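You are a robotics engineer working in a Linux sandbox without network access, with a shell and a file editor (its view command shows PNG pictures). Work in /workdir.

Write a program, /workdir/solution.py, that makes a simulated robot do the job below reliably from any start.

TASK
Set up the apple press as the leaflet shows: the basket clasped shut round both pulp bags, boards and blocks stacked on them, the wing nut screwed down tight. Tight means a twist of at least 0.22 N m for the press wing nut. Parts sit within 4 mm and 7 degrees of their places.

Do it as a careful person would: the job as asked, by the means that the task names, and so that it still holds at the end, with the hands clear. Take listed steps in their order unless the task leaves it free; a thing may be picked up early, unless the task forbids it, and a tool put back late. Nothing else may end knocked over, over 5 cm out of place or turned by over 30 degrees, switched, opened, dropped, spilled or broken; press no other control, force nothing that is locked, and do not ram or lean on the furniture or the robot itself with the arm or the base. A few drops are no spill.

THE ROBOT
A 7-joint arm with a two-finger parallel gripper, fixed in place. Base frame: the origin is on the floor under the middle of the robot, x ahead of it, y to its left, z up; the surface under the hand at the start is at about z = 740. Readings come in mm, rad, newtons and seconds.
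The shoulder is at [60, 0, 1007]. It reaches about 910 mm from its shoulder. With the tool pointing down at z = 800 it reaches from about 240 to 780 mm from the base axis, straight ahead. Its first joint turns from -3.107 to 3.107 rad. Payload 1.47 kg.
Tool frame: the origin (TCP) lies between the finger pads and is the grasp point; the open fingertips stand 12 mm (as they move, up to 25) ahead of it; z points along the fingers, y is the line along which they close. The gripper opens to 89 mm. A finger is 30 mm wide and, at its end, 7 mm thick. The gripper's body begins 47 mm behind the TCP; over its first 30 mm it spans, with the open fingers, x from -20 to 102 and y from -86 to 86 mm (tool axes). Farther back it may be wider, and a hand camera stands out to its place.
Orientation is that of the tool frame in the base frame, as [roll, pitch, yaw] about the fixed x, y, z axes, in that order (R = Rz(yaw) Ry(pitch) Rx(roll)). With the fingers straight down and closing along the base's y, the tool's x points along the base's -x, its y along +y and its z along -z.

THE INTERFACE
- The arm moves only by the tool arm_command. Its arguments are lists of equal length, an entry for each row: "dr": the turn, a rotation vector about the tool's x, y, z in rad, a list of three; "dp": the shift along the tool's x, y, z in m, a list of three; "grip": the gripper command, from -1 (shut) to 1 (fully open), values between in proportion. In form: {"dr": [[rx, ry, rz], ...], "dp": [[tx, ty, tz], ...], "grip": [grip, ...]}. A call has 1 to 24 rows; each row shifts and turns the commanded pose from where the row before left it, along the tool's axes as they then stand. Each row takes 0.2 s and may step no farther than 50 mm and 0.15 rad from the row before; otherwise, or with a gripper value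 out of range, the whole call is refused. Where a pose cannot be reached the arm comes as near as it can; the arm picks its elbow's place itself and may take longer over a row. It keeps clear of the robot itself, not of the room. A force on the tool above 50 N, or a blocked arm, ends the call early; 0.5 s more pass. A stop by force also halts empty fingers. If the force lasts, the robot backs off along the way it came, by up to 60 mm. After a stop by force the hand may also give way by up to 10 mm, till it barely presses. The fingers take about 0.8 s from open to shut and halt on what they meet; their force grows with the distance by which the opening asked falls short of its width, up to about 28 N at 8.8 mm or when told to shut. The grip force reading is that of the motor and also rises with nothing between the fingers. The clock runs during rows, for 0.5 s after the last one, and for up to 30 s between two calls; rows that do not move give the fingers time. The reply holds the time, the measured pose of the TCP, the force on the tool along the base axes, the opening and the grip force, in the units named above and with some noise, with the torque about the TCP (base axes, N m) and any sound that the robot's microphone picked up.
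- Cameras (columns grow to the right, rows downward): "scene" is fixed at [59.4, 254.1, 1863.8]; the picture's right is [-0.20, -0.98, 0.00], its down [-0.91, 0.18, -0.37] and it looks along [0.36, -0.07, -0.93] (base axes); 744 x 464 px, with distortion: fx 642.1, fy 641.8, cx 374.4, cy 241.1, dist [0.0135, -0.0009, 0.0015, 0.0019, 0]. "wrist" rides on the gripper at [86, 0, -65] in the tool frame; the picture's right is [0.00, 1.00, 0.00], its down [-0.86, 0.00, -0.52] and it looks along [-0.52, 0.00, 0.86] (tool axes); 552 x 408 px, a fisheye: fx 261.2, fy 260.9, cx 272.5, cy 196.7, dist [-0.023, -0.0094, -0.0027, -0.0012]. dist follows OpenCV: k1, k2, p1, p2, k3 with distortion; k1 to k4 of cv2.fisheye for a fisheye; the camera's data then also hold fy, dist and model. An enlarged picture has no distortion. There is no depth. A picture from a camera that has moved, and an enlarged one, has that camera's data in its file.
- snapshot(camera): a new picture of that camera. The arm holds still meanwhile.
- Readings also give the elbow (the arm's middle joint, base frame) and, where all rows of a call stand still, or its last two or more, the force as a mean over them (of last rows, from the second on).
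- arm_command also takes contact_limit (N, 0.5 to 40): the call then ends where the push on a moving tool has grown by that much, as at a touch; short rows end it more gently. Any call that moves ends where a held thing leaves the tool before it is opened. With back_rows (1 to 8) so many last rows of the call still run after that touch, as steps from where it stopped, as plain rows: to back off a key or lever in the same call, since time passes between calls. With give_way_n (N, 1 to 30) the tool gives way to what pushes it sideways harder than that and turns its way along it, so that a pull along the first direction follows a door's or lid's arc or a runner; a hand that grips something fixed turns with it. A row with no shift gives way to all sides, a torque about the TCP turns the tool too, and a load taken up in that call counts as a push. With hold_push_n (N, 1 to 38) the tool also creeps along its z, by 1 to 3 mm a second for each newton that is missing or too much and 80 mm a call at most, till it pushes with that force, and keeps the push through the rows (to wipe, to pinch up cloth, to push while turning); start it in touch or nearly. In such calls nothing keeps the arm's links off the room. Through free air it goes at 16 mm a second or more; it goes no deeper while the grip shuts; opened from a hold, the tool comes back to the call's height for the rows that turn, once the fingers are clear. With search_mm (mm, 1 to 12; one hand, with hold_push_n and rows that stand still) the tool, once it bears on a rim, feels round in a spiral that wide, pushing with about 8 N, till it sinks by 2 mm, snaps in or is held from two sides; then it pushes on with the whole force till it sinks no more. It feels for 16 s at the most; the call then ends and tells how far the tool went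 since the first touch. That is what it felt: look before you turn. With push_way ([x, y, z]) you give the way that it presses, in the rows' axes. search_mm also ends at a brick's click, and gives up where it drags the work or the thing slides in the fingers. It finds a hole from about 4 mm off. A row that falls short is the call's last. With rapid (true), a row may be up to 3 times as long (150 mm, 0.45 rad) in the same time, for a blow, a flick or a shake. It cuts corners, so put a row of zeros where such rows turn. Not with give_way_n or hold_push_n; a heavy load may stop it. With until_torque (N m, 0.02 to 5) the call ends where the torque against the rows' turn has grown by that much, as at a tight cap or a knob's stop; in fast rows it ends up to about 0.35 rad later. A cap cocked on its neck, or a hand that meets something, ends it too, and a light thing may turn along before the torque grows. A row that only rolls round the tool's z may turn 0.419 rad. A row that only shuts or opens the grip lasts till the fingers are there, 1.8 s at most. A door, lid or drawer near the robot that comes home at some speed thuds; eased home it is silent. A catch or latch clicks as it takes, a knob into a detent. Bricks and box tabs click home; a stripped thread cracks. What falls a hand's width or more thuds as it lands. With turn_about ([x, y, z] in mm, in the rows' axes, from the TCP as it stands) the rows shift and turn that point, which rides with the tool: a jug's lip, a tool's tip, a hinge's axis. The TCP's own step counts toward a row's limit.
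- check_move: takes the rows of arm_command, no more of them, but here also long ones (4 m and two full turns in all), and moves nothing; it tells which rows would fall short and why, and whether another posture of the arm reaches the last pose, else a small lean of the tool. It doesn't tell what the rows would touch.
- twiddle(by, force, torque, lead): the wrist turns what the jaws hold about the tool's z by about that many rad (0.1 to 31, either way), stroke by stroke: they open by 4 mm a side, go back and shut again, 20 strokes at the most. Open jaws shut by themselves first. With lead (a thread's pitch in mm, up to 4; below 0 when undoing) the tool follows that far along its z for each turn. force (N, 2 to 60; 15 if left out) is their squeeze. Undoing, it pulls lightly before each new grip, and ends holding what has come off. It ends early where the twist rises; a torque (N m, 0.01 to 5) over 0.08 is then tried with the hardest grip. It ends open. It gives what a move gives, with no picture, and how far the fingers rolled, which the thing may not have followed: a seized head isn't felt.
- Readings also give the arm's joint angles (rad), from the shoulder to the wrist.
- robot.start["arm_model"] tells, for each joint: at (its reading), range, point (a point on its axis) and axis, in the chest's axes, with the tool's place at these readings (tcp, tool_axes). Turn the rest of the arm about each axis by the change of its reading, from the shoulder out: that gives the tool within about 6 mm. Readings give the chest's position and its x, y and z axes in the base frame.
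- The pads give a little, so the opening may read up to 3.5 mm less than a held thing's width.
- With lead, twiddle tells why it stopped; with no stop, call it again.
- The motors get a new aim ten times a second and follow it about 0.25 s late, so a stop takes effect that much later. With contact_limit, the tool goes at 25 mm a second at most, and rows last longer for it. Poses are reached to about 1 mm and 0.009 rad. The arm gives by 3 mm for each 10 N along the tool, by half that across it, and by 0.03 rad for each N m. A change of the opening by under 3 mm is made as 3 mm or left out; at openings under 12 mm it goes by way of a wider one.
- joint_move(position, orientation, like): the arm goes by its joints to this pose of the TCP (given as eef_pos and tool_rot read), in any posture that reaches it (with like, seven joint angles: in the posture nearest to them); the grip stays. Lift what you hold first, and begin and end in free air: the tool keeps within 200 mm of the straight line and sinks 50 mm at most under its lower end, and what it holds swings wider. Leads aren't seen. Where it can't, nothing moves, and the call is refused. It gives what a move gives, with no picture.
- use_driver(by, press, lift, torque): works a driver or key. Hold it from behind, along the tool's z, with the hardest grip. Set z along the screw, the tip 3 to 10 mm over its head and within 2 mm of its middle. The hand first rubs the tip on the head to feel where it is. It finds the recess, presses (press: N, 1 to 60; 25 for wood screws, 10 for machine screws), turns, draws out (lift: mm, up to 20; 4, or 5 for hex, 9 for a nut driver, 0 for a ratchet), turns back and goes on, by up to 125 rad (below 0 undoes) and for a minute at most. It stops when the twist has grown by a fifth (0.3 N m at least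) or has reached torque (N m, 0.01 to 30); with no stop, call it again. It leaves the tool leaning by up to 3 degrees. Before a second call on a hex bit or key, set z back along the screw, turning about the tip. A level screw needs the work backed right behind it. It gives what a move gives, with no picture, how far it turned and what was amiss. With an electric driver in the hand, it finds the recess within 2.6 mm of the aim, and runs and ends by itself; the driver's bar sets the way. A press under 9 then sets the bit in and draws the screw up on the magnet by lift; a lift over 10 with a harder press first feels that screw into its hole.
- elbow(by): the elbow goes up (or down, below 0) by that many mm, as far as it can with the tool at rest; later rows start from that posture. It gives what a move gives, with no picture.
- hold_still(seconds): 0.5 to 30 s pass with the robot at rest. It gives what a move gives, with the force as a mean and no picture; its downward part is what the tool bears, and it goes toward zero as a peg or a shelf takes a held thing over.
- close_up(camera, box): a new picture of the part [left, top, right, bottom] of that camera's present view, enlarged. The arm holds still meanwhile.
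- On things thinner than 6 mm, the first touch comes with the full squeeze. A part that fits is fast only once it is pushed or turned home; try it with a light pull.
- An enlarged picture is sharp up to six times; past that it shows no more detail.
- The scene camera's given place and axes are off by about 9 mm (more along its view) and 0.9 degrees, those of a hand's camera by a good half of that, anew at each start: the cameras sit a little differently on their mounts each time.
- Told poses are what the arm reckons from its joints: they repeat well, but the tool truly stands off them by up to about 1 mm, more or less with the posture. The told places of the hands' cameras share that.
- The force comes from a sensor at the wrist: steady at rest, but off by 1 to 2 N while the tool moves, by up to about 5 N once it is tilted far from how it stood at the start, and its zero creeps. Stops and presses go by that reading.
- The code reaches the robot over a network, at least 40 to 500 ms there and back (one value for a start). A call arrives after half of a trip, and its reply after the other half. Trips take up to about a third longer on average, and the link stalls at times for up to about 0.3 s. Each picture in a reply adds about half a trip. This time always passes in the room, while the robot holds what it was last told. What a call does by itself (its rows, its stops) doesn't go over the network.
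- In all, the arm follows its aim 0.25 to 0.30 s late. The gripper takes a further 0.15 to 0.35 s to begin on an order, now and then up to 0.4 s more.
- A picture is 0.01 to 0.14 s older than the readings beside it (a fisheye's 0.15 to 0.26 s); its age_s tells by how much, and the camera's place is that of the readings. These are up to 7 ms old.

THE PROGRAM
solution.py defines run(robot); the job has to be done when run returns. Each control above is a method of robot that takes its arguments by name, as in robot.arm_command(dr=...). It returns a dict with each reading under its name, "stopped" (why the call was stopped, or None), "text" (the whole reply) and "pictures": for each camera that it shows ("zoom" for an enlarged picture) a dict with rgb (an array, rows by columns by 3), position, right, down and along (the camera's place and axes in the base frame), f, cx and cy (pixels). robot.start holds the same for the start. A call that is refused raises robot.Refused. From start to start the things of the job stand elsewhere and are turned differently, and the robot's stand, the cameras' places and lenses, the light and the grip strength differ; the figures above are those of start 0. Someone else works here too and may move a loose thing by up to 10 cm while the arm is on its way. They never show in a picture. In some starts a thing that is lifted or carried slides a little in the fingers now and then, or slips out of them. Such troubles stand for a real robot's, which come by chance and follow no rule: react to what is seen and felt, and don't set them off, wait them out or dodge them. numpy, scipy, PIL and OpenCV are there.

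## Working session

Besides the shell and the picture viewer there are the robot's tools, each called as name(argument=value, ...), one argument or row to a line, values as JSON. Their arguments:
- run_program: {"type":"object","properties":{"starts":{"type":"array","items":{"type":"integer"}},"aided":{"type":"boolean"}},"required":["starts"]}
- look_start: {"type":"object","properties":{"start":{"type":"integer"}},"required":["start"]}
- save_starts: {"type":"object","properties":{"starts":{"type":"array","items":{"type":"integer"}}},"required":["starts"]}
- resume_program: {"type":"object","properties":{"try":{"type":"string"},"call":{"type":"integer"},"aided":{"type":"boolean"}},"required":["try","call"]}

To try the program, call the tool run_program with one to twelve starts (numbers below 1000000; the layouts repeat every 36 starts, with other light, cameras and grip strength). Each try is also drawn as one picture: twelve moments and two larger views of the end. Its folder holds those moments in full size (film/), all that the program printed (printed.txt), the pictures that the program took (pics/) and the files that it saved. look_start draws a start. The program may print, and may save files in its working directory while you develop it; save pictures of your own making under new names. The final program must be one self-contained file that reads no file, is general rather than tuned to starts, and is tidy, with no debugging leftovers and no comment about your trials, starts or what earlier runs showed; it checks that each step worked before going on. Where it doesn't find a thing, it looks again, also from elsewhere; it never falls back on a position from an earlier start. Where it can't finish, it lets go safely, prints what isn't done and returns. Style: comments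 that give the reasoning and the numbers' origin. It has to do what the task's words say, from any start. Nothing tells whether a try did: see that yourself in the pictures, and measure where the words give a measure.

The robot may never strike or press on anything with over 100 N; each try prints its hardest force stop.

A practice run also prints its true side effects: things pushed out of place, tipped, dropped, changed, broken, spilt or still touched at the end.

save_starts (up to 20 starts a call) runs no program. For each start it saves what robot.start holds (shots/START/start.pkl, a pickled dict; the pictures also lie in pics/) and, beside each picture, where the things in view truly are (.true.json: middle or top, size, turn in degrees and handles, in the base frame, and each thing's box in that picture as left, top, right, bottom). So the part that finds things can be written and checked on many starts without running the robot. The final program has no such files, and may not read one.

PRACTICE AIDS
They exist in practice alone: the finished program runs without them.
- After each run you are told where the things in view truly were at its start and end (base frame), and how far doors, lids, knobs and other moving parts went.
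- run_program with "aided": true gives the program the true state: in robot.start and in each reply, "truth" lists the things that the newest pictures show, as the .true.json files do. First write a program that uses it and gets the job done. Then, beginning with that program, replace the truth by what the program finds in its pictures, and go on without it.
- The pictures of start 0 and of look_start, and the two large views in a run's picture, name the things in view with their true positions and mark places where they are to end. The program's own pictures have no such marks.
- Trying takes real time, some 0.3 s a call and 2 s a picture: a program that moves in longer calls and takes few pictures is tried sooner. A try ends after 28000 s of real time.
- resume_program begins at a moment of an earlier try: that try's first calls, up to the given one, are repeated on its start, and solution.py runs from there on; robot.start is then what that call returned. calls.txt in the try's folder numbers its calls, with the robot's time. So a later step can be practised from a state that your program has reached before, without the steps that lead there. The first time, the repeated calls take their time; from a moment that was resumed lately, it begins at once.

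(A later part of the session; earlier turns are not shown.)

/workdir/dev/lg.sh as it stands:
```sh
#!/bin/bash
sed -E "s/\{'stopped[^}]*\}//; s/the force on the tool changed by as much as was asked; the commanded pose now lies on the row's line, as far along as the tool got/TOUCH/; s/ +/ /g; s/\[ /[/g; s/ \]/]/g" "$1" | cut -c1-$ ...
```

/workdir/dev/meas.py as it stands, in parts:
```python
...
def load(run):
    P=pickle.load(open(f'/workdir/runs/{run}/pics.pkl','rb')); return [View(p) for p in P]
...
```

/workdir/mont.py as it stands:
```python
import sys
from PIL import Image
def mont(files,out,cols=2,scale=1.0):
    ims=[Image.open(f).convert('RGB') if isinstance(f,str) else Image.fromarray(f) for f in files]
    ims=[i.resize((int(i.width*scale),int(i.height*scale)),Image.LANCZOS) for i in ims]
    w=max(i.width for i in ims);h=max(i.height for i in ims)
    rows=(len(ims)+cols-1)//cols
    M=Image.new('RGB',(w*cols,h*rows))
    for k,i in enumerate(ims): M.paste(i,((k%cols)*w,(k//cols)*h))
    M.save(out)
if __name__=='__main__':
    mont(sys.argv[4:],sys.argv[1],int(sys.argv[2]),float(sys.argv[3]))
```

```bash
cd /workdir; cat src/i_job.py; cat solution.py; cat dev/probe.py dev/sm.sh dev/ov.py
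```

```text
from h_scout import *  # build: drop


# ---------------------------------------------------------------- the job

# What goes where, in the leaflet's order: a kind of part and its seats in the pan's frame. Halves are
# aimed outward by half their play, so that they clear each other, the keys and the spindle.
HALF_TURN = flat(0, 0, 0, np.pi)
STEPS = [(kind, [seat] if kind in ("plate", "nut") else [seat, HALF_TURN @ seat]) for kind, seat in [
    ("basket", flat(0, 1.3, FLOOR)), ("clasp", flat(EYE_X, 0, 98)), ("bag", flat(0, 0.8, FLOOR)),
    ("board", flat(0, 1.4, 130)), ("block", flat(21, 0, 144, np.pi / 2)), ("block", flat(0, 21, 164)),
    ("plate", flat(0, 0, 184)), ("nut", flat(0, 0, SPINDLE_TOP - 2))]]
# How high over its seat a part is lined up: about 10 mm over the rim, eye or spindle that it has to pass.
HOVER = dict(basket=24, clasp=35, bag=104, board=18, block=12, plate=41, nut=12)
# How far a part may be let go over its seat where the fingers do not fit into the basket or between blocks.
MOST_DROP = dict(bag=33, board=5, block=3)
# Where to aim, one try after the other, when a part lands on a rim: the play is only about 1 mm each way.
RETRIES = [(0, 0), (0, 1), (0, -1), (1.3, 0), (-1.3, 0), (1, 1.8), (-1, -1.8)]
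TIGHT = 0.33  # N m: half as much again as the 0.22 asked for, since the reading is good to only 0.03


def flipped(kind):
    return nudged(np.eye(4), SHAPE[kind].middle, np.zeros(3), (0, np.pi, 0))


def symmetries(kind):
    """The turns after which a part looks the same."""
    turns = [flat(0, 0, 0, rad(a)) for a in range(0, 360, dict(plate=30, nut=30, clasp=180, block=180).get(kind, 360))]
    return turns + [turn @ flipped(kind) for turn in turns if kind in ("bag", "board", "block")]


class Hold:
    """A part in the jaws: its pose T in the tool's frame, and the way that the tool has come with it."""

    def __init__(self, thing, g, tool):
        self.thing, self.grasp, self.trail = thing, g, [tool]
        self.first = self.T = inv(tool) @ thing.T
        self.body = np.r_[hand(round(g.width)).skin, apply(self.T, thing.shape.skin)]
        # Flat pads let a part slide and swing in their plane. Curved parts are only pinched along a
        # line, so they also twist about what was upright when they were taken, by up to 5 degrees.
        upright = tool[2, :3]
        self.axes = np.array([np.cross((0, 1, 0), upright), (0, 1, 0), upright]).T
        twist = dict(basket=0.03, nut=0.03, bag=0.06, board=0.06).get(thing.kind, 0.01)
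        self.play = np.array([2, 0.5 + 12 * twist, 2, 0.012, 0.05, twist])

    def slid(self, x):
        return nudged(self.first, fingertip(self.grasp.width) * UP, x[:3], self.axes @ x[3:])


class Job(Scout):
    def __init__(self, robot):
        super().__init__(robot)
        self.hold, self.steps = None, [(kind, list(seats)) for kind, seats in STEPS]

    # ------------------------------------------------------------ taking and carrying

    def check_hold(self):
        hold = self.hold
        hold.thing.T = self.arm.T @ hold.T
        if self.arm.gap < hold.grasp.width / 2 or "left the tool" in (self.arm.stopped or ""):
            self.hold = None
            LOG("SLIP", hold.thing.kind, hold.thing.middle)  # build: drop
            raise Lost(hold.thing)

    def take(self, thing, g):
        """Looks at a part, grasps it and lifts it."""
        arm = self.arm
        arm.jaws(g.opening)
        lookout = self.planner().perch(self.eyes.facing(thing.middle, *heading(thing.T @ g.T), 300), g.opening, 235)
        if lookout is None:
            raise Unfinished(f"no view of the {thing.kind} is in reach")
        self.travel(lookout, 235)
        view = self.eyes.look()
        if self.press_support([view]) < 0.2:
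            raise Lost(self.pan)
        self.sight(thing, view, 4)
        # A last look from just above, since the part may have been moved while the arm came down.
        self.travel(shifted(thing.T @ g.T, LIFT * UP), 0)
        seen = thing.holder or thing
        self.sight(thing, self.eyes.zoom(apply(seen.T, seen.shape.corners)), 2.5)
        take = thing.T @ g.T
        arm.go(shifted(take, LIFT * UP))
        stopped = arm.go(take, step=4, contact_limit=5) and arm.T[2, 3] > take[2, 3] + 4
        if stopped or abs(arm.jaws(0) - g.width) > 4:
            arm.jaws(g.opening)
            raise Lost(seen)
        self.hold = Hold(thing, g, arm.T)
        self.follow([shifted(arm.aim, LIFT * UP)], step=8)
        thing.holder = None

    def follow(self, way, **options):
        self.hold.trail += way
        stopped = self.arm.go(*way, **options)
        self.check_hold()
        if stopped:
            raise Lost(self.hold.thing)

    def shows_press(self, T):
        """Whether the camera would see a good part of the press, with the tool and the held part at T."""
        points = apply(inv(T) @ self.pan.T, disc(70, 57, 130, 12))
        inside = self.eyes.first.holds(self.eyes.first.pixels(apply(inv(self.eyes.mount), points)), 20)
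        eye = self.eyes.mount[:3, 3]
        behind = self.hold.thing.shape.hides(apply(inv(self.hold.T), eye), apply(inv(self.hold.T), points))
        return (inside & ~behind).mean() > 0.4

    def carry(self, goal):
        """Carries the part to a goal, with a look at the press on the way, before it could strike a moved one."""
        hold = self.hold
        planner = self.planner(hold.thing)
        end = planner.within_reach(goal @ inv(hold.T))
        way = None if end is None else planner.route(self.arm.aim, end, hold.body, 14, 25)
        if way is None:
            raise Unfinished(f"no way to carry the {hold.thing.kind} was found")
        showing = [k for k, T in enumerate(way[:-1]) if self.shows_press(T)]
        # The pan's radius, 100 mm that it may have been moved, and half a basket.
        afar = [k for k in showing if norm(way[k][:2, 3] - self.pan.T[:2, 3]) > 270]
        for k in afar[-1:] or showing[:1]:
            self.follow(way[:k + 1], step=25)
            way = way[k + 1:]
            if self.press_support([self.eyes.look()]) < 0.2:
                raise Lost(self.pan)
        self.follow(way, step=25)

    def let_go(self):
        self.arm.jaws(self.arm.gap + LET_GO)
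        self.hold = None
        self.arm.move(LIFT * UP, step=8)

    def put_back(self):
        """Carries the part back the way it came and sets it down where it was."""
        source, *way = self.hold.trail
        self.arm.go(*way[::-1], step=25)
        self.arm.go(source, step=3, contact_limit=5)
        self.hold.thing.T = self.arm.T @ self.hold.T
        self.let_go()

    # ------------------------------------------------------------ setting down

    def look_at(self, thing, seat):
        """An enlarged picture of a part and of its seat with 20 mm round it, or with the spindle's top."""
        corners = thing.shape.corners
        around = corners + 20 * np.sign(corners - thing.shape.middle) * (1, 1, 0)
        spindle = disc(10, SPINDLE_TOP, SPINDLE_TOP, 4 * (thing.kind in ("plate", "nut")))
        return self.eyes.zoom(np.r_[apply(thing.T, corners), apply(self.pan.T, np.r_[apply(seat, around), spindle])])

    def measure(self, seat):
        """Finds the held part and the press in one picture, so that the camera's errors cancel."""
        self.check_hold()
        hold, thing = self.hold, self.hold.thing
        view = self.look_at(thing, seat)
        terms = [term(view, thing.shape, lambda x: view.tool @ hold.slid(x), self.solids(thing))]
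        fit = Fit(terms, hold.play, 8)
        if fit.support < 0.4:
            # It may have slid in the fingers.
            fit = max(fit, Fit(terms, hold.play * (3, 1, 3, 1, 3, 1), 20), key=lambda fit: fit.support)
        hold.T = hold.slid(fit.x)
        thing.T = view.tool @ hold.T
        LOG("  held", fit.x * (1, 1, 1, 57, 57, 57), "+-", fit.error * (1, 1, 1, 57, 57, 57), f"{fit.support:.2f} n{fit.count:.0f}")  # build: drop
        if thing.kind in ("plate", "nut"):
            self.find_press(view, thing, kinds=["pan"])
        else:
            self.find_press(view, thing)
        TRUE(self, thing, view)  # build: drop

    def line_up(self, seat):
        """Hovers the part right over its seat, given in the pan's frame."""
        thing = self.hold.thing
        for _ in range(4):
            self.measure(seat)
            hover = shifted(self.pan.T @ seat, HOVER[thing.kind] * UP)
            off = norm((apply(hover, thing.shape.corners) - apply(thing.T, thing.shape.corners))[:, :2], axis=1).max()
            self.arm.go(hover @ inv(self.hold.T), step=10, rest=2)
            if off < 2.5:
                break

    def lower(self, goal, drop):
        """Lowers the part till it touches or is drop over its goal; returns whether it got there."""
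        kind, put = self.hold.thing.kind, shifted(goal @ inv(self.hold.T), drop * UP)
        # Only the clasp has to push, to draw the eyes onto its prongs. More force swings a part in the fingers.
        limit = 6 if kind in ("clasp", "bag") else 3
        if self.arm.aim[2, 3] < put[2, 3] + 45 or not self.arm.go(shifted(put, 40 * UP), step=4, contact_limit=limit):
            self.check_hold()
            self.arm.go(put if drop else shifted(put, -6 * UP), step=1.5, contact_limit=limit)
        self.check_hold()
        short = self.arm.T[2, 3] - put[2, 3]
        LOG("  lowered", round(short, 1), "drop", drop, bool(self.arm.stopped))  # build: drop
        # Rims, keys and eyes stand 6 mm or more over a seat; a board is let go before it is that far in.
        return not self.arm.stopped if kind == "board" else short < 3.5

    def sits(self, thing, seat):
        """Measures a part that has been let go, and tells whether it sits in its seat."""
        thing.T = self.pan.T @ seat
        view = self.look_at(thing, seat)
        self.find_press(view, thing)
        goal = self.pan.T @ seat
        middle = apply(goal, thing.shape.middle)
        fit = Fit([term(view, thing.shape, lambda x: nudged(goal, middle, x[:3], x[3:]), self.solids(thing))],
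                  [1.5, 1.5, 1.2, 0.025, 0.025, 0.03], 7)
        thing.T = nudged(goal, middle, fit.x[:3], fit.x[3:])
        LOG("  seated", fit.x * (1, 1, 1, 57, 57, 57), f"{fit.support:.2f} n{fit.count:.0f}"); TRUE(self, thing, view)  # build: drop
        return True

    def seat(self, thing, plan):
        """Brings a part to its seat; returns whether it sits right there."""
        seat, kind = inv(self.pan.T) @ plan.goal, thing.kind
        outward = (apply(plan.goal, thing.shape.middle) - self.pan.T[:3, 3]) * (1, 1, 0)
        if kind in ("plate", "nut"):
            # A part for the spindle first waits aside, so that the camera sees the spindle's top past it.
            outward = -(plan.goal @ plan.grasp.T)[:3, 0] * (1, 1, 0) * 1.4
        else:
            outward /= norm(outward)
        self.take(thing, plan.grasp)
        self.carry(shifted(plan.goal, 40 * outward + (HOVER[kind] + 8) * UP))
        for x, y in RETRIES:
            aim = seat @ flat(x, y, 0)
            self.line_up(aim)
            if self.lower(self.pan.T @ aim, plan.drop):
                break
            self.arm.go(shifted(self.pan.T @ aim @ inv(self.hold.T), HOVER[kind] * UP), step=8)
        else:
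            raise Unfinished(f"the {kind} would not go into its place")
        if kind == "nut":
            return self.tighten()
        self.let_go()
        return self.sits(thing, seat)

    def tighten(self):
        arm, axis = self.arm, self.pan.T[:3, 3]
        self.hold = None
        for stroke in range(14):
            zero = arm.torque[2]
            while arm.joints[6] < 2.75:
                count = min(12, int((2.9 - arm.joints[6]) / 0.08))
                pivot = inv(arm.aim) @ pose(axis)
                row = pivot @ flat(0, 0, 0, -0.08) @ inv(pivot)
                stopped = arm.rows([row] * count, hold_push_n=4, until_torque=0.1)
                LOG("turn", round(arm.joints[6], 2), arm.torque[2] - zero, arm.T[2, 3] - self.table)  # build: drop
                if stopped or abs(arm.torque[2] - zero) > 0.12:
                    for _ in range(12):
                        arm.rows([pivot @ flat(0, 0, 0, -0.02) @ inv(pivot)] * 2 + [np.eye(4)] * 2)
                        LOG("slow", arm.joints[6].round(3).item(), (arm.torque[2] - zero).round(3).item(), arm.T[2, 3] - self.table)  # build: drop
                        if abs(arm.torque[2] - zero) > 0.5:
                            break
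                    self.let_go()
                    TRUE(self, self.loose[-1], self.eyes.look())  # build: drop
                    return True
            again = nudged(arm.T, axis, np.zeros(3), np.pi * UP)
            arm.jaws(45)
            arm.move(26 * UP, step=15, rest=0)
            arm.rows([pose(turn=(0, 0, -np.pi / 8))] * 8)
            arm.go(shifted(again, 26 * UP), again, step=10)
            arm.jaws(0)

    # ------------------------------------------------------------ the steps

    def plan(self, thing, seat):
        """A Plan for a part to a seat in the pan's frame, or None."""
        goal, choice = self.pan.T @ seat, grasps(thing.kind)
        if thing.kind == "board":
            # A board fits its basket half with only 1.5 mm to spare, so it goes by where that half stands.
            half = min((part for part in self.press if part.kind == "basket"),
                       key=lambda part: norm(part.middle - apply(goal, thing.shape.middle)))
            goal = flat(*apply(half.T, (0, 0.2, 0))[:2], goal[2, 3], yaw_of(half.T))
        elif thing.kind == "nut":
            choice = [g for g in choice if g.T[2, 2] < -0.999]
        plan = self.planner(thing).plan(thing, choice, [goal @ turn for turn in symmetries(thing.kind)],
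                                        HOVER[thing.kind] * UP, self.solids(thing), MOST_DROP.get(thing.kind, 0))
        if plan and thing.kind == "nut":
            # With the wrist wound back, the first stroke takes the nut well onto its thread.
            wrist = self.reach.joints(plan.goal @ plan.grasp.T)[6]
            plan = plan._replace(goal=plan.goal @ flat(0, 0, 0, wrist + 2.2))
        return plan

    def fill(self, kind, seats):
        """Tries to fill one of the seats with the nearest part of the kind."""
        things = [thing for thing in self.loose if thing.kind == kind]
        if not things:
            self.gather(self.sweep(np.linspace(86, -34, 8)))
            if kind not in (thing.kind for thing in self.loose):
                raise Unfinished(f"a {kind} was not found")
            return
        thing = min(things, key=lambda thing: norm(thing.middle - self.pan.middle))
        plans = [(plan, k) for k, seat in enumerate(seats) if (plan := self.plan(thing, seat))]
        if not plans:
            raise Unfinished(f"no way to take the {kind} was found")
        plan, k = min(plans, key=lambda entry: entry[0].cost)
        LOG("==", kind, f"cost {plan.cost:.1f} drop {plan.drop:.0f} tilt {np.degrees(heading(thing.T @ plan.grasp.T)[1]):.0f}", plan.grasp.T[:3, 3])  # build: drop
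        if self.seat(thing, plan):
            del seats[k]
            self.loose.remove(thing)
            self.press.append(thing)

    def recover(self, thing):
        """Frees the hand and looks for a thing that was moved or has slipped out."""
        place = np.r_[thing.middle[:2], self.table + 30]
        if self.hold:
            self.put_back()
        self.arm.jaws(FULL_GAP)
        self.search(place)

    def work(self):
        for kind, seats in self.steps:
            for _ in range(12):
                if seats:
                    HOOK("step", self)  # build: drop
                    try:
                        self.fill(kind, seats)
                    except Lost as lost:
                        LOG("LOST", lost.thing.kind)  # build: drop
                        self.recover(lost.thing)
            if seats:
                raise Unfinished(f"a {kind} did not stay in its place")


def run(robot):
    job = Job(robot)
    job.survey()
    job.work()
import sys,traceback,os; sys.path[:0]=['/workdir/src','/workdir/dev']
import i_job, probe
def run(robot):
    try:
        r=open('/workdir/dev/resume.txt').read().split()
        if r: probe.restore(probe.Spy(robot),r[0],int(r[1])).work()
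        else: i_job.run(probe.Spy(robot))
    except Exception as e: i_job.LOG(traceback.format_exc()); print('FAILED',repr(e))
"""practice-only logging against the truth"""
from tr import *
import pickle
NAME={v[0]:k for k,v in KIND.items()}; NAME['holder']='clasp holder'
class Spy:
    def __init__(s,robot): s.r=robot; s.start=robot.start; s.Refused=robot.Refused; STATE['truth']=robot.start.get('truth')
    def __getattr__(s,name):
        def call(**k):
            STATE['calls']=STATE.get('calls',0)+(name!='check_move'); r=getattr(s.r,name)(**k)
            if r.get('truth'): STATE['truth']=r['truth']
            return r
        return call
def compare(job,thing,view):
    pickle.dump(dict(n=view.number,nudge=job.eyes.nudge,things=[(t.kind,t.T) for t in job.others(thing)+[thing]],press=len(job.press)),open('fits.pks','ab'))
    tr=STATE['truth'] or []; out=[]
    for t in (thing,job.pan):
        c=[u for u in tr if u['name']==NAME[t.kind]]
        if not c or t.kind=='pan' and norm(thing.middle[:2]-t.middle[:2])>130: continue
        off=dict(pan=(0,0,107),basket=(0,31,47),bag=(0,30,44),board=(0,30.5,7)).get(t.kind,t.shape.middle); m=apply(t.T,off)
        ce=lambda u:np.array(u['centre'])+(apply(flat(0,0,0,rad(u['yaw'])),(0,9,0)) if t.kind=='pan' else 0)
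        u=min(c,key=lambda u:norm(ce(u)-m)); out.append(f"{t.kind} {m-ce(u)} y{np.degrees(wrap(2*(yaw_of(t.T)-rad(u['yaw']))))/2:.1f} lean {np.degrees(lean_of(t.T)):.1f}/{u['tilt']}")
    LOG('    #%d err'%view.number,*out)

def on_step(job):
    e=job.eyes; r=job.arm.robot; job.arm.robot=e.robot=None; keep=e.fingers,e.first.tones,e.first.materials; e.fingers=[]; e.first.tones=e.first.materials=None
    sh=[(t,t.shape) for t in job.others()]
    for t,_ in sh: t.shape=None
    pickle.dump(job,open(f"ck{STATE['calls']}.pkl",'wb')); job.arm.robot=e.robot=r; e.fingers,e.first.tones,e.first.materials=keep; LOG('checkpoint',STATE['calls'])
    for t,x in sh: t.shape=x
def restore(robot,run,call):
    job=pickle.load(open(f'/workdir/runs/{run}/ck{call}.pkl','rb')); job.arm.robot=job.eyes.robot=robot; STATE['calls']=call
    for t in job.others(): t.shape=SHAPE[t.kind]
    return job
#!/bin/bash
# summary of a run's log: no arm lines
bash /workdir/dev/lg.sh /workdir/runs/$1/log.txt 400 | sed -n '/checkpoint/,$p' | grep -v "^ [0-9]" | sed -E 's/ \+- \[[^]]*\]//' | cut -c1-${2:-150}
from dv import *
def fits(run):
    out={}
    with open(f'/workdir/runs/{run}/fits.pks','rb') as f:
        while True:
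            try: d=pickle.load(f); out[d['n']]=d
            except EOFError: return out
def view_of(run,n,P=None,F=None):
    P=P or stream(run); F=F or fits(run); f=Fake(run); f.pics=P; e=Eyes(f,f); e.nudge=F[min(F,key=lambda k:abs(k-n))]['nudge']; f.gap=P[n]['gap']; return e._view(P[n]),e
if __name__=='__main__':
    run=sys.argv[1]; P=stream(run); F=fits(run); ims=[]; up=float(sys.argv[2])
    for a in sys.argv[3:]:
        n=int(a.rstrip('r')); v,e=view_of(run,n,P,F); im=cv2.resize(bright(v.rgb,.8),None,fx=up,fy=up,interpolation=cv2.INTER_CUBIC)
        if n in F and not a.endswith('r'):
            th=[(SHAPE[k],inv(v.T)@T) for k,T in F[n]['things'] if k!='stand']
            for i,(sh,T) in enumerate(th): im=draw(v,sh,T,th[:i]+th[i+1:],up=up,img=im)
        cv2.putText(im,str(n),(5,20),0,.7,(255,0,0),2); ims.append(im)
    mont(ims,'/workdir/tmp/a.png',min(len(ims),max(1,int(1700/552/up))))
```

```bash
cd /workdir/dev; export OMP_NUM_THREADS=1 OPENBLAS_NUM_THREADS=1; ls ../runs | tail -5; ls ../runs/019_start0 | head -30; grep -n "sight bag" -A1 ../runs/019_start0/log.txt | head -12 | cut -c1-170; cat dv.py | head -60; python ov.py 019_start0 1 42 43 43r
```

```text
016_start2
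017_start2
018_start2
019_start0
019_start2
calls.txt
ck123.pkl
ck136.pkl
ck148.pkl
ck160.pkl
ck172.pkl
ck184.pkl
ck196.pkl
ck208.pkl
ck220.pkl
ck232.pkl
ck244.pkl
ck256.pkl
ck34.pkl
ck54.pkl
ck75.pkl
ck98.pkl
film
film.png
fits.pks
log.txt
pics
pics.pks
printed.txt
solution.py
183:sight bag [367.2 397.1 783.1] [ 0.5 -1.5 -0. ] [84.9 67.8] 1.32
184-    #42 err bag [-0.5 -1.9 -2.1] y-0.3 lean 0.0/0
--
186:sight bag [367.8 396.4 783.1] [ 0.6 -0.7 -0. ] [24.1 60.1] 0.66
187-    #43 err bag [ 0.1 -2.6 -2.1] y-0.4 lean 0.0/0
--
199:sight bag [367.5 397.3 783.1] [ 0.2 -0.6 -0. ] [85.5 66.8] 1.32
200-    #47 err bag [-0.1 -1.7 -2.1] y-0.4 lean 0.0/0
--
202:sight bag [367.7 396.2 783.1] [ 0.2 -1.1 -0. ] [23.3 58.6] 0.64
203-    #48 err bag [ 0.  -2.8 -2.1] y-0.5 lean 0.0/0
--
import sys; sys.path[:0]=['/workdir/src','/workdir/dev','/workdir']
import pickle, numpy as np, cv2, time
np.set_printoptions(suppress=True,linewidth=200,precision=2)
from f_find import *
from mont import mont
def load(run):
    out=[]
    for p in pickle.load(open(f'/workdir/runs/{run}/pics.pkl','rb')):
        v=View(p); v.pic=p; v.tag=p['tag']; out.append(v)
    return out
def bright(rgb,g=.65): return np.clip((rgb/255.)**g*280,0,255).astype(np.uint8)
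def draw(view,shape,T,screens=(),up=1,img=None,col=None):
    if img is None: img=cv2.resize(bright(view.rgb),None,fx=up,fy=up,interpolation=cv2.INTER_CUBIC)
    e=Edges(view,shape,T,screens,1.5)
    if len(e.points):
        ok=(e.strength*np.exp(-0.5*(e.offset/np.maximum(.5*e.scale,1)[:,None])**2)).max(1)>.3
        for (u,v),o in zip((e.pixels+.5)*up-.5,ok):
            cv2.circle(img,(int(round(u*4)),int(round(v*4))),3,col or ((0,255,0) if o else (0,120,255)),-1,cv2.LINE_AA,2)
    return img
def shapefit(terms,build,par,free,widths=(1.5,1,.7,.5,.4)):
    """terms: (view, shapename, posefn(par), extra) ; build(name,par,extra)->Shape ; free: names. shape params start with 's'"""
    from scipy.spatial import cKDTree
    par=dict(par)
    for width in widths:
        cache={}; Js=[];rs=[];ws=[]
        for v,name,pf,extra in terms:
            key=(name,extra)
            if key not in cache:
                m=build(name,par,extra); D={}
                for k in free:
                    if k.startswith('s'+name+'_'):
                        m2=build(name,{**par,k:par[k]+.01},extra)
                        F=lambda m:np.c_[m.points,10*np.abs(m.along),10*m.owner]
                        j=cKDTree(F(m2)).query(F(m))[1]; d=m2.points[j]-m.points; d-=(d*m2.along[j]).sum(1)[:,None]*m2.along[j]; d[norm(d,axis=1)>.06]=0; D[k]=d
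                cache[key]=m,D,cKDTree(m.points)
            m,D,tree=cache[key]; T=pf(par); e=Edges(v,m,T,(),3*width)
            if not len(e.points): continue
            i=tree.query(e.points)[1]; off,q=e.nearest(width); J=np.zeros((len(off),len(free)))
            for c,k in enumerate(free):
                if k in D: J[:,c]=((v.pixels(apply(T,e.points+D[k][i]))-e.pixels)*e.across).sum(1)*100
                elif k[0]!='s':
                    T2=pf({**par,k:par[k]+.01})
                    if not np.array_equal(T2,T): J[:,c]=e.shifts(T2)*100
            Js.append(J/e.scale[:,None]); rs.append(off/e.scale); ws.append(e.weight*q)
        J,r,w=map(np.concatenate,(Js,rs,ws)); d=np.zeros(len(free))
        for it in range(6):
            rr=r-J@d; W=w/(1+(rr/width)**2)**2; d=np.linalg.solve(J.T@(J*W[:,None])+.5*np.eye(len(d)),J.T@(W*r))
        for c,k in enumerate(free): par[k]+=d[c]
    print('median miss',np.median(np.abs(rr[w>.3])).round(3))
    return par
def pr(par,pre): print({k.split('_')[-1]:round(float(v),2) for k,v in par.items() if k.startswith(pre)})
def survey_of(s):
    par=pickle.load(open('/workdir/tmp/par.pkl','rb')); x=np.array([par[f'c{s}_{i}'] for i in range(6)])+[0,0,1.4,0,0,0]
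    V=load(f'008_start{s}')
    for v in V: v.T=v.told@pose(x[:3],x[3:]*.005)
    return V,pickle.load(open(f'/workdir/runs/008_start{s}/truth.pkl','rb'))
import a_geometry,e_eyes,f_find
e_eyes.KEEP=lambda *a:None
def stream(run):
    out=[]
```

View /workdir/tmp/a.png

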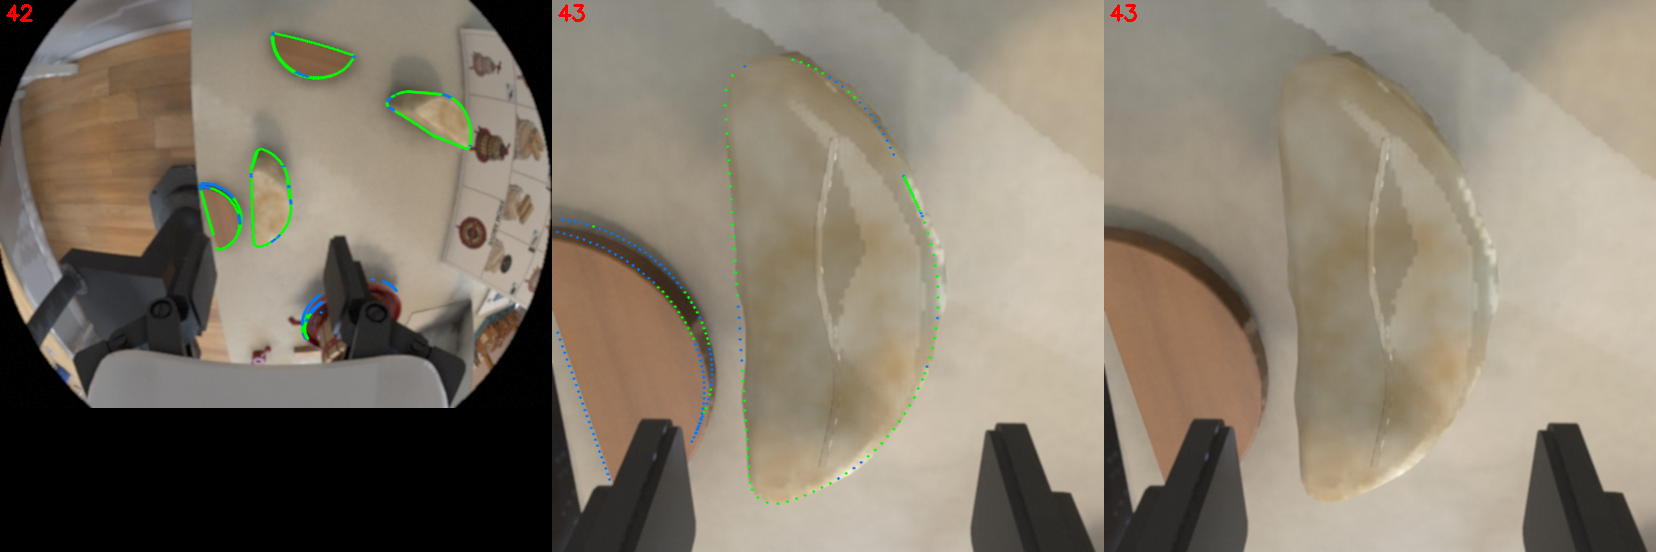

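View /workdir/runs/019_start2/film.png

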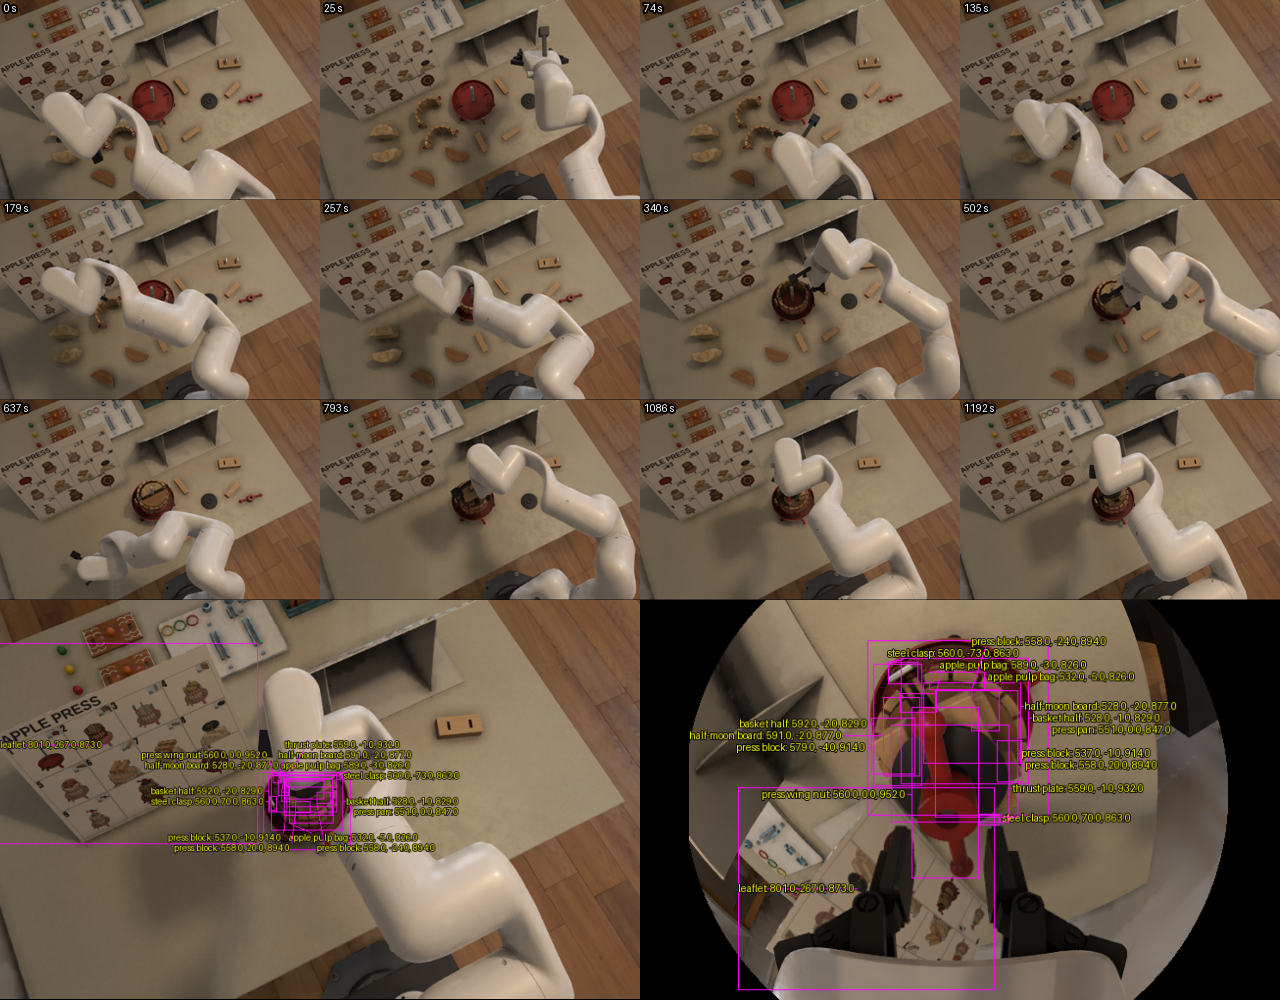

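```bash
cd /workdir; ls runs/019_start2/film runs/019_start2/pics | head -30; ls shots/2 shots/2/pics; python3 -c "
import json,glob
f=glob.glob('shots/2/pics/*scene*.true.json')[0]
d=json.load(open(f))
for t in (d if isinstance(d,list) else d.get('things',d)): print(t)
" | cut -c1-260; cat dev/tr.py
```

```text
runs/019_start2/film:
00_0s.png
01_25s.png
02_74s.png
03_135s.png
04_179s.png
05_257s.png
06_340s.png
07_502s.png
08_637s.png
09_793s.png
10_1086s.png
11_1192s.png

runs/019_start2/pics:
000_scene.json
000_scene.png
000_wrist.json
000_wrist.png
002_zoom.json
002_zoom.png
004_zoom.json
004_zoom.png
007_zoom.json
007_zoom.png
012_wrist.json
012_wrist.png
015_wrist.json
015_wrist.png
017_wrist.json
shots/2:
pics
start.pkl

shots/2/pics:
000_scene.json
000_scene.png
000_scene.true.json
000_wrist.json
000_wrist.png
000_wrist.true.json
{'name': 'press pan', 'centre': [551.0, 0.0, 847.0], 'size': [182.0, 212.0, 215.0], 'yaw': -90.0, 'tilt': 0, 'foot_top_z': [740.0, 955.0], 'box': [306, 185, 407, 290]}
{'name': 'basket half', 'centre': [485.0, 190.0, 787.0], 'size': [157.0, 62.0, 94.0], 'yaw': -89.0, 'tilt': 0, 'foot_top_z': [740.0, 834.0], 'box': [239, 291, 317, 349]}
{'name': 'steel clasp', 'centre': [585.0, -373.0, 769.0], 'size': [5.0, 20.0, 50.0], 'yaw': -111.0, 'tilt': 3, 'foot_top_z': [744.0, 794.0], 'box': [520, 135, 528, 151]}
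{'name': 'apple pulp bag', 'centre': [600.0, 387.0, 784.0], 'size': [100.0, 44.0, 88.0], 'yaw': -112.0, 'tilt': 0, 'foot_top_z': [740.0, 828.0], 'box': [114, 302, 135, 322]}
{'name': 'half-moon board', 'centre': [384.0, 167.0, 747.0], 'size': [105.0, 46.0, 14.0], 'yaw': 45.0, 'tilt': 0, 'foot_top_z': [740.0, 754.0], 'box': [291, 342, 315, 375]}
{'name': 'basket half', 'centre': [606.0, 198.0, 787.0], 'size': [157.0, 62.0, 94.0], 'yaw': -57.0, 'tilt': 0, 'foot_top_z': [740.0, 834.0], 'box': [270, 223, 282, 234]}
{'name': 'steel clasp', 'centre': [567.0, -419.0, 769.0], 'size': [5.0, 20.0, 50.0], 'yaw': -111.0, 'tilt': 3, 'foot_top_z': [744.0, 794.0], 'box': [545, 132, 554, 148]}
{'name': 'apple pulp bag', 'centre': [497.0, 415.0, 784.0], 'size': [100.0, 44.0, 88.0], 'yaw': 79.0, 'tilt': 0, 'foot_top_z': [740.0, 828.0], 'box': [118, 348, 184, 381]}
{'name': 'half-moon board', 'centre': [366.0, 316.0, 747.0], 'size': [105.0, 46.0, 14.0], 'yaw': -140.0, 'tilt': 0, 'foot_top_z': [740.0, 754.0], 'box': [210, 395, 266, 435]}
{'name': 'press block', 'centre': [387.0, 45.0, 750.0], 'size': [84.0, 24.0, 20.0], 'yaw': 0.0, 'tilt': 0, 'foot_top_z': [740.0, 760.0], 'box': [359, 308, 391, 356]}
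{'name': 'press block', 'centre': [459.0, -344.0, 750.0], 'size': [84.0, 24.0, 20.0], 'yaw': -69.0, 'tilt': 0, 'foot_top_z': [740.0, 760.0], 'box': [521, 189, 560, 229]}
{'name': 'press block', 'centre': [364.0, -85.0, 750.0], 'size': [84.0, 24.0, 20.0], 'yaw': 98.0, 'tilt': 0, 'foot_top_z': [740.0, 760.0], 'box': [422, 293, 467, 330]}
{'name': 'press block', 'centre': [575.0, -147.0, 750.0], 'size': [84.0, 24.0, 20.0], 'yaw': -171.0, 'tilt': 0, 'foot_top_z': [740.0, 760.0], 'box': [404, 180, 439, 222]}
{'name': 'thrust plate', 'centre': [459.0, -227.0, 748.0], 'size': [74.0, 74.0, 16.0], 'yaw': -131.0, 'tilt': 0, 'foot_top_z': [740.0, 756.0], 'box': [466, 217, 506, 255]}
{'name': 'press wing nut', 'centre': [389.0, -393.0, 752.0], 'size': [112.0, 30.0, 24.0], 'yaw': -98.0, 'tilt': 0, 'foot_top_z': [740.0, 764.0], 'box': [555, 217, 611, 240]}
{'name': 'leaflet', 'centre': [801.0, 267.0, 873.0], 'size': [420.0, 193.0, 265.0], 'yaw': -89.0, 'tilt': 0, 'foot_top_z': [740.0, 1005.0], 'box': [-14, 50, 299, 283]}
import sys; sys.path[:0]=['/workdir/src','/workdir/dev','/workdir']
from g_plan import *
import json,pickle
KIND={'press pan':('pan',9),'basket half':('basket',-31),'steel clasp':('clasp',0),'apple pulp bag':('bag',-30),'half-moon board':('board',-30.5),'press block':('block',0),'thrust plate':('plate',0),'press wing nut':('nut',0)}
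def parts_of(truth):
    out=[]
    for t in truth:
        if t['name'] in KIND:
            k,dy=KIND[t['name']]; out.append((k,flat(*t['centre'][:2],t['foot_top_z'][0],rad(t['yaw']))@flat(0,dy,0)))
    return out
def truth_of(s):
    out=[]
    for cam in('scene','wrist'):
        for t in json.load(open(f'/workdir/shots/{s}/pics/000_{cam}.true.json'))['things']:
            if not any(u['name']==t['name'] and u['centre']==t['centre'] for u in out): out.append(t)
    return out
def holder_of(parts):
    c=[T for k,T in parts if k=='clasp']
    if len(c)<2: return []
    m=(c[0][:3,3]+c[1][:3,3])/2; return [(SHAPE['holder'],flat(m[0],m[1],740,yaw_of(c[0])))]
def slots(kind):
    pi=np.pi
    return dict(basket=[[flat(0,0,42,a)] for a in(0,pi)],bag=[[flat(0,0,42,a)] for a in(0,pi)],board=[[flat(0,0,130,a)] for a in(0,pi)],
      clasp=[[flat(x,0,99,a) for a in(0,pi)] for x in(72,-72)],
      block=[[flat(x,0,144,a) for a in(pi/2,-pi/2)] for x in(21,-21)],block2=[[flat(0,y,164,a) for a in(0,pi)] for y in(21,-21)],
      plate=[[flat(0,0,184,rad(a)) for a in range(0,360,45)]],nut=[[flat(0,0,215,rad(a)) for a in range(0,360,45)]])[kind]
```

```bash
cd /workdir; bash dev/sm.sh 019_start2 130 | grep -v "^turn\|^slow\|^checkp" | sed -n '1,400p' | grep -A40 -m1 "== bag" | head -5 >/dev/null; bash dev/sm.sh 019_start2 130 | grep -v "^turn\|^slow\|^checkp\|^sight" | awk '/== /{c++} c>=5' | grep -v "err [a-z]* .*lean [0-9./]*$" | cut -c1-125 | head -150
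```

```text
== bag cost 2.5 drop 23 tilt 8 [28.3 29.4 97.4]
 press [559.2 -1.5 738.8] [-0.5 1.6 -0.2 -0.] 0.85 n7
SLIP bag [634.4 264.4 806.4]
LOST bag
 press [557.6 -3.1 737.8] [-2.1 0. -1.2 -0.1] 0.35 n1085
 found bag [619.3 319.2 784.3] -107 lean 0 [92.2 38.3] 1.19
== bag cost 2.5 drop 23 tilt 8 [28.3 29.4 97.4]
 press [560. -4.4 739.1] [0.4 -1.3 0.1 0.] 0.36 n114
 press [558.1 -2.2 738.2] [-1.6 0.9 -0.8 -0.1] 0.39 n479
 held [1.5 -0.9 0.5 0.4 2.4 -0.] 0.64 n258
 press [559.7 -0.9 739.8] [0.1 2.2 0.8 -0.3] 0.42 n1475
 held [1.2 -1. 0.7 0.9 2.2 0.1] 0.62 n257
 press [559.4 -0.7 739.8] [-0.3 0.2 0.8 0.2] 0.40 n1344
 held [1.2 -1. 0.7 0.8 2.3 0.1] 0.61 n256
 press [559.2 -0.4 739.9] [-0.2 0.3 0.9 0.1] 0.40 n1329
 lowered 0.7 drop 23.203125 False
 press [559.8 -1.1 739.2] [0.6 -0.6 0.2 0.] 0.35 n2257
 seated [-2.7 -1.8 1.5 1.5 -0.9 3.1] 0.46 n248
== bag cost 2.5 drop 24 tilt 8 [-28.3 29.4 97.4]
 press [559.8 -1.1 739.] [0. 0. 0. 0.] 0.00 n0
 press [559.8 -1.7 739.2] [0. -0.6 0.2 -0.1] 0.39 n527
 held [2.8 0.4 -0.1 -0.2 1.1 -0.5] 0.63 n275
 press [559.2 -0.9 740.2] [-0.5 0.2 1.2 -0.4] 0.37 n1216
 held [2.8 0.5 -0.1 -0.2 1. -0.2] 0.53 n261
 press [559.3 -0.7 739.5] [0.1 0.2 0.5 -0.2] 0.38 n1129
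 held [2.8 0.5 -0.1 -0.2 0.9 -0.2] 0.54 n260
 press [559.6 -0.6 739.7] [0.3 0.1 0.7 -0.2] 0.39 n1132
 held [2.8 0.5 -0.1 -0.2 0.9 -0.3] 0.54 n261
 press [559.6 -0.8 739.7] [-0. -0.1 0.7 -0.1] 0.39 n1125
 lowered -0.8 drop 23.71875 False
 press [559.7 -1. 740.5] [0.1 -0.2 1.5 -0.2] 0.40 n1886
 seated [2.5 -2.1 2.3 0.4 1.9 -0.1] 0.56 n259
== board cost 1.0 drop 4 tilt -8 [28.3 30. 29.3]
 press [559.6 -5.2 736.7] [-0.1 -4.2 -2.3 -0.1] 0.34 n559
 press [559.3 -4.7 738.5] [-0.3 -3.7 -0.5 -0.1] 0.35 n600
 held [1.3 -0.4 -0.4 0.1 0.7 0.1] 0.55 n239
 press [559.7 -1.9 740.1] [0.1 -0.9 1. -0.6] 0.40 n1488
 held [1.8 -0.6 -1. -0. 0.9 0.3] 0.51 n303
 press [559.7 -1.8 740.4] [-0. 0.1 1.4 -0.3] 0.44 n897
 lowered -0.3 drop 3.75 False
 press [559.8 -1.6 740.6] [0.1 0.2 1.6 -0.3] 0.54 n1256
 seated [0.4 -1.1 -0.3 0.9 0.2 1.6] 0.67 n289
== board cost 1.0 drop 3 tilt -8 [-28.3 30. 29.3]
 press [559. -6.8 737.3] [-0.8 -5.2 -1.7 -0.1] 0.32 n386
LOST board
 press [559.7 -4.9 737.8] [-0.1 -3.3 -1.2 -0.2] 0.35 n726
 found board [432.2 335.4 746.] -145 lean 0 [96.1 54.2] 1.34
 passed board [650. -188.4 746.] 104 lean 0 [86.1 0.] 0.86
 passed board [620. -225.9 746.] -80 lean 0 [77.9 0.] 0.78
== board cost 0.9 drop 4 tilt 8 [28.3 30. 29.3]
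 press [560. -7.6 736.6] [0.2 -6. -2.4 -0.1] 0.36 n389
 press [557.9 -1.9 738.4] [-1.9 -0.3 -0.6 -0.] 0.36 n435
 held [1.8 -0.6 -0. 0.1 -0. 0.7] 0.71 n350
 press [559.8 -0.9 740.3] [-0. 0.7 1.2 -0.1] 0.37 n1336
 held [2.7 -0.4 -0.5 0. -0.8 1.2] 0.67 n353
 press [559.9 -0.8 739.2] [0.1 0.1 0.2 -0.1] 0.40 n1222
 lowered -0.4 drop 3.75 False
 press [559.6 -0.8 739.3] [-0.3 -0. 0.3 -0.1] 0.38 n1541
 seated [-0.1 -1.5 0.9 -0.5 0.4 -0.6] 0.66 n339
== block cost 1.9 drop 0 tilt 15 [-36.5 0. 32.2]
 press [559.4 -1.5 738.2] [-0.2 -0.7 -0.8 -0.2] 0.39 n744
 press [558.3 -2.8 739.] [-1.3 -2. -0.1 -0.1] 0.38 n968
 held [1.7 -1.5 0.8 0.4 0.8 -0.1] 0.85 n231
 press [558.4 -0.8 739.6] [-1.2 0. 0.6 -0.1] 0.45 n1214
 held [1.6 -1.6 0.9 0.3 0.8 -0.2] 0.86 n238
 press [558.6 -1.1 740.] [0.2 -0.3 1. -0.1] 0.46 n1614
 lowered -1.7 drop 0.0 True
 press [558.4 -1.3 740.] [-0.2 -0.2 0.9 -0.1] 0.49 n1743
 seated [-2.2 -0.4 -1.3 0.4 -1. -0.2] 0.82 n283
== block cost 1.2 drop 2 tilt 0 [-26. 0. 33.]
 press [559.2 -1.3 739.4] [0.7 -0. 0.4 -0.1] 0.38 n819
 press [559.2 -1. 738.6] [0.7 0.2 -0.4 0.1] 0.42 n561
 held [1.7 0.5 1. -0.2 0.6 -0.4] 0.74 n226
 press [558.7 -1.2 739.9] [0.2 0. 0.9 0.] 0.43 n1338
 held [1.6 0.7 1. -0.2 0.4 -0.] 0.77 n261
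 press [558.6 -1.5 740.3] [-0. -0.2 1.3 -0.] 0.44 n1792
 held [1.6 0.7 1. -0.3 0.5 -0.] 0.79 n261
 press [558.5 -1.4 740.3] [-0.1 0.1 1.3 -0.] 0.44 n1795
 held [1.6 0.7 1. -0.3 0.5 -0.] 0.78 n262
 press [558.5 -1.4 740.3] [0. -0. 1.3 -0.1] 0.44 n1790
 lowered 0.2 drop 1.5 False
 press [558.8 -1.3 740.2] [0.3 0.1 1.2 -0.1] 0.45 n1882
 seated [0. -1.9 0.2 -0.1 1.7 0.1] 0.77 n281
== block cost 1.1 drop 0 tilt 0 [-26. 0. 33.]
 press [559.9 -1.6 738.7] [1.1 -0.3 -0.3 -0.1] 0.39 n752
 press [560.3 -1.6 739.3] [1.5 -0.3 0.3 0.] 0.42 n585
 held [1.4 -1. 0.9 0.2 0.8 0.1] 0.69 n236
 press [559.5 -1.4 740.6] [0.7 -0. 1.5 -0.3] 0.38 n1717
 held [1.6 -0.9 0.7 0.2 1.1 0.3] 0.63 n263
 press [559.7 -1.3 740.4] [0.1 0.1 1.4 -0.3] 0.42 n1674
 held [1.6 -0.8 0.7 0.2 1.2 0.3] 0.63 n261
 press [559.8 -1.2 740.6] [0.2 0.1 1.6 -0.3] 0.43 n1691
 held [1.6 -0.9 0.7 0.2 1.1 0.2] 0.64 n261
 press [559.8 -1.2 740.6] [0. -0. 1.6 -0.3] 0.42 n1684
 lowered -1.7 drop 0.0 True
 press [559.5 -1.2 740.5] [-0.4 0.1 1.5 -0.2] 0.43 n1841
 seated [-0.9 -1.8 -1.4 1.4 0.2 -0.3] 0.68 n305
== block cost 1.1 drop 0 tilt 0 [-26. -0. 33.]
 press [557.2 -1.9 738.7] [-2.2 -0.7 -0.4 0.] 0.49 n45
 press [559.6 1. 739.] [0.1 2.1 -0. 0.] 0.37 n107
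 held [-1.8 1. 1.8 0. -0.1 -0.2] 0.66 n183
 press [558.8 -0.2 739.7] [-0.7 0.9 0.7 0.1] 0.41 n1384
 held [-0.6 1.1 -0.2 0. 1.1 -0.2] 0.57 n204
 press [558.8 -1.9 740.] [-0. -1.7 1. -0.3] 0.41 n1300
 lowered -0.9 drop 0.0 True
 press [558.9 -0.9 739.4] [0.1 0.9 0.4 -0.3] 0.40 n1458
 seated [-1.8 -0.8 -0.7 -1.4 -0.2 -0.1] 0.56 n298
== plate cost 0.0 drop 0 tilt -0 [0. 0. 31.4]
 press [558.4 0.9 737.8] [-0.5 1.8 -1.2 -0.] 0.35 n666
 press [559.3 -0.3 738.5] [0.4 0.6 -0.6 -0.1] 0.32 n753
 held [1.1 -0.2 0.5 -0.1 0.5 0.] 0.59 n545
 press [559.4 -0.6 739.9] [0.5 0.3 0.9 -0.] 0.66 n356
 held [1.6 -0.1 -0.2 -0. 0.5 -0.] 0.59 n1065
 press [559.4 -0.6 739.8] [0. 0.1 0.8 0.] 0.80 n257
 lowered -0.4 drop 0.0 True
 press [559.8 -1.2 740.2] [0.3 -0.7 1.2 -0.4] 0.40 n1756
 seated [-0.6 -0.9 -1.1 0.3 0.3 0.1] 0.58 n882
== nut cost 0.0 drop 0 tilt 0 [0. 0. 31.7]
 press [562.2 -3.3 738.7] [2.4 -2.1 -0.3 -0.] 0.45 n40
 press [559.6 -0.5 739.] [-0.1 0.7 -0. -0.] 0.32 n690
 held [-1.4 -0.6 0.8 -0.1 -1.9 0.1] 0.58 n296
 press [559.3 0.1 738.6] [-0.5 1.3 -0.5 0.] 0.60 n226
 held [0.3 -0.4 -0.1 0.2 1.2 0.] 0.63 n568
 press [559.4 -0.5 739.3] [0.1 -0.5 0.3 -0.] 0.71 n304
 lowered -0.9 drop 0.0 True
```

```bash
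cd /workdir; awk '/== block/{c++} c>=1 && c<=2' runs/019_start2/log.txt | grep -v checkp | awk '/held/{p=1} /== block/{p=0} p' | sed -E 's/ \+- \[[^]]*\]//; s/ +/ /g; s/ T \[[^]]*\]//; s/q3,7.*//' | cut -c1-150
```

```text
 held [ 1.7 -1.5 0.8 0.4 0.8 -0.1] 0.85 n231
 press [558.4 -0.8 739.6] [-1.2 0. 0.6 -0.1] 0.45 n1214
 #83 err block [-1.9 -1.2 -1.7] y-0.4 lean 0.9/1 pan [-1.6 -0.8 -0.4] y-0.2 lean 0.0/0
 703.9 [519.4 21.1 927.5] F [-0.3 0.8 -0.5] gap 23.9 
 held [ 1.6 -1.6 0.9 0.3 0.8 -0.2] 0.86 n238
 press [558.6 -1.1 740. ] [ 0.2 -0.3 1. -0.1] 0.46 n1614
 #84 err block [-1.5 -1.2 -1.6] y-0.4 lean 0.2/1 pan [-1.4 -1.1 0. ] y-0.2 lean 0.0/0
 706.2 [519.2 21.2 928.5] F [-0.4 1. -0.4] gap 23.9 
 709.5 [520.6 21.1 914.6] F [-0.7 0.8 0.4] gap 23.9 
 lowered -1.7 drop 0.0 True
 711.2 [520.1 21. 914.6] F [-0.5 0.8 -0.1] gap 30.0 
 712.8 [519.7 20.5 945.2] F [-0.4 1. -0.2] gap 30.0 
 press [558.4 -1.3 740. ] [-0.2 -0.2 0.9 -0.1] 0.49 n1743
 seated [-2.2 -0.4 -1.3 0.4 -1. -0.2] 0.82 n283
 #85 err block [-1.6 -0.7 -1.3] y-0.4 lean 1.1/0 pan [-1.6 -1.3 -0. ] y-0.3 lean 0.0/0
 held [ 1.7 0.5 1. -0.2 0.6 -0.4] 0.74 n226
 press [558.7 -1.2 739.9] [0.2 0. 0.9 0. ] 0.43 n1338
 #89 err block [-1.7 -0.6 -0.9] y-0.6 lean 0.3/0 pan [-1.3 -1.2 -0.1] y-0.1 lean 0.0/0
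 741.5 [529.3 -23.7 930. ] F [-0.2 1.2 -0.5] gap 23.9 
 held [ 1.6 0.7 1. -0.2 0.4 -0. ] 0.77 n261
 press [558.6 -1.5 740.3] [-0. -0.2 1.3 -0. ] 0.44 n1792
 #90 err block [-2.1 -0.6 -1.2] y0.2 lean 0.5/1 pan [-1.4 -1.5 0.3] y-0.2 lean 0.0/0
 743.8 [529.4 -23.8 930.1] F [-0.3 1.1 -0.5] gap 23.9 
 held [ 1.6 0.7 1. -0.3 0.5 -0. ] 0.79 n261
 press [558.5 -1.4 740.3] [-0.1 0.1 1.3 -0. ] 0.44 n1795
 #91 err block [-2.1 -0.6 -1. ] y0.2 lean 0.4/1 pan [-1.5 -1.4 0.3] y-0.1 lean 0.0/0
 746.2 [529.4 -23.8 930.1] F [-0.3 1.1 -0.5] gap 23.9 
 held [ 1.6 0.7 1. -0.3 0.5 -0. ] 0.78 n262
 press [558.5 -1.4 740.3] [ 0. -0. 1.3 -0.1] 0.44 n1790
 #92 err block [-2.1 -0.6 -1.1] y0.2 lean 0.4/1 pan [-1.5 -1.4 0.3] y-0.2 lean 0.0/0
 748.6 [529.4 -23.8 930.1] F [-0.3 1.1 -0.5] gap 23.9 
 751.0 [529.5 -23.1 920.3] F [-0.3 1.2 -0.3] gap 23.9 
 lowered 0.2 drop 1.5 False
 752.7 [529.5 -23.1 920.3] F [-0.3 1.2 -0.1] gap 30.0 
 754.3 [529.3 -23. 949.4] F [-0.1 1.2 -0.2] gap 30.0 
 press [558.8 -1.3 740.2] [ 0.3 0.1 1.2 -0.1] 0.45 n1882
 seated [ 0. -1.9 0.2 -0.1 1.7 0.1] 0.77 n281
 #93 err block [ 0.8 -1.2 0.4] y-0.1 lean 1.7/0 pan [-1.2 -1.3 0.2] y-0.2 lean 0.0/0
```

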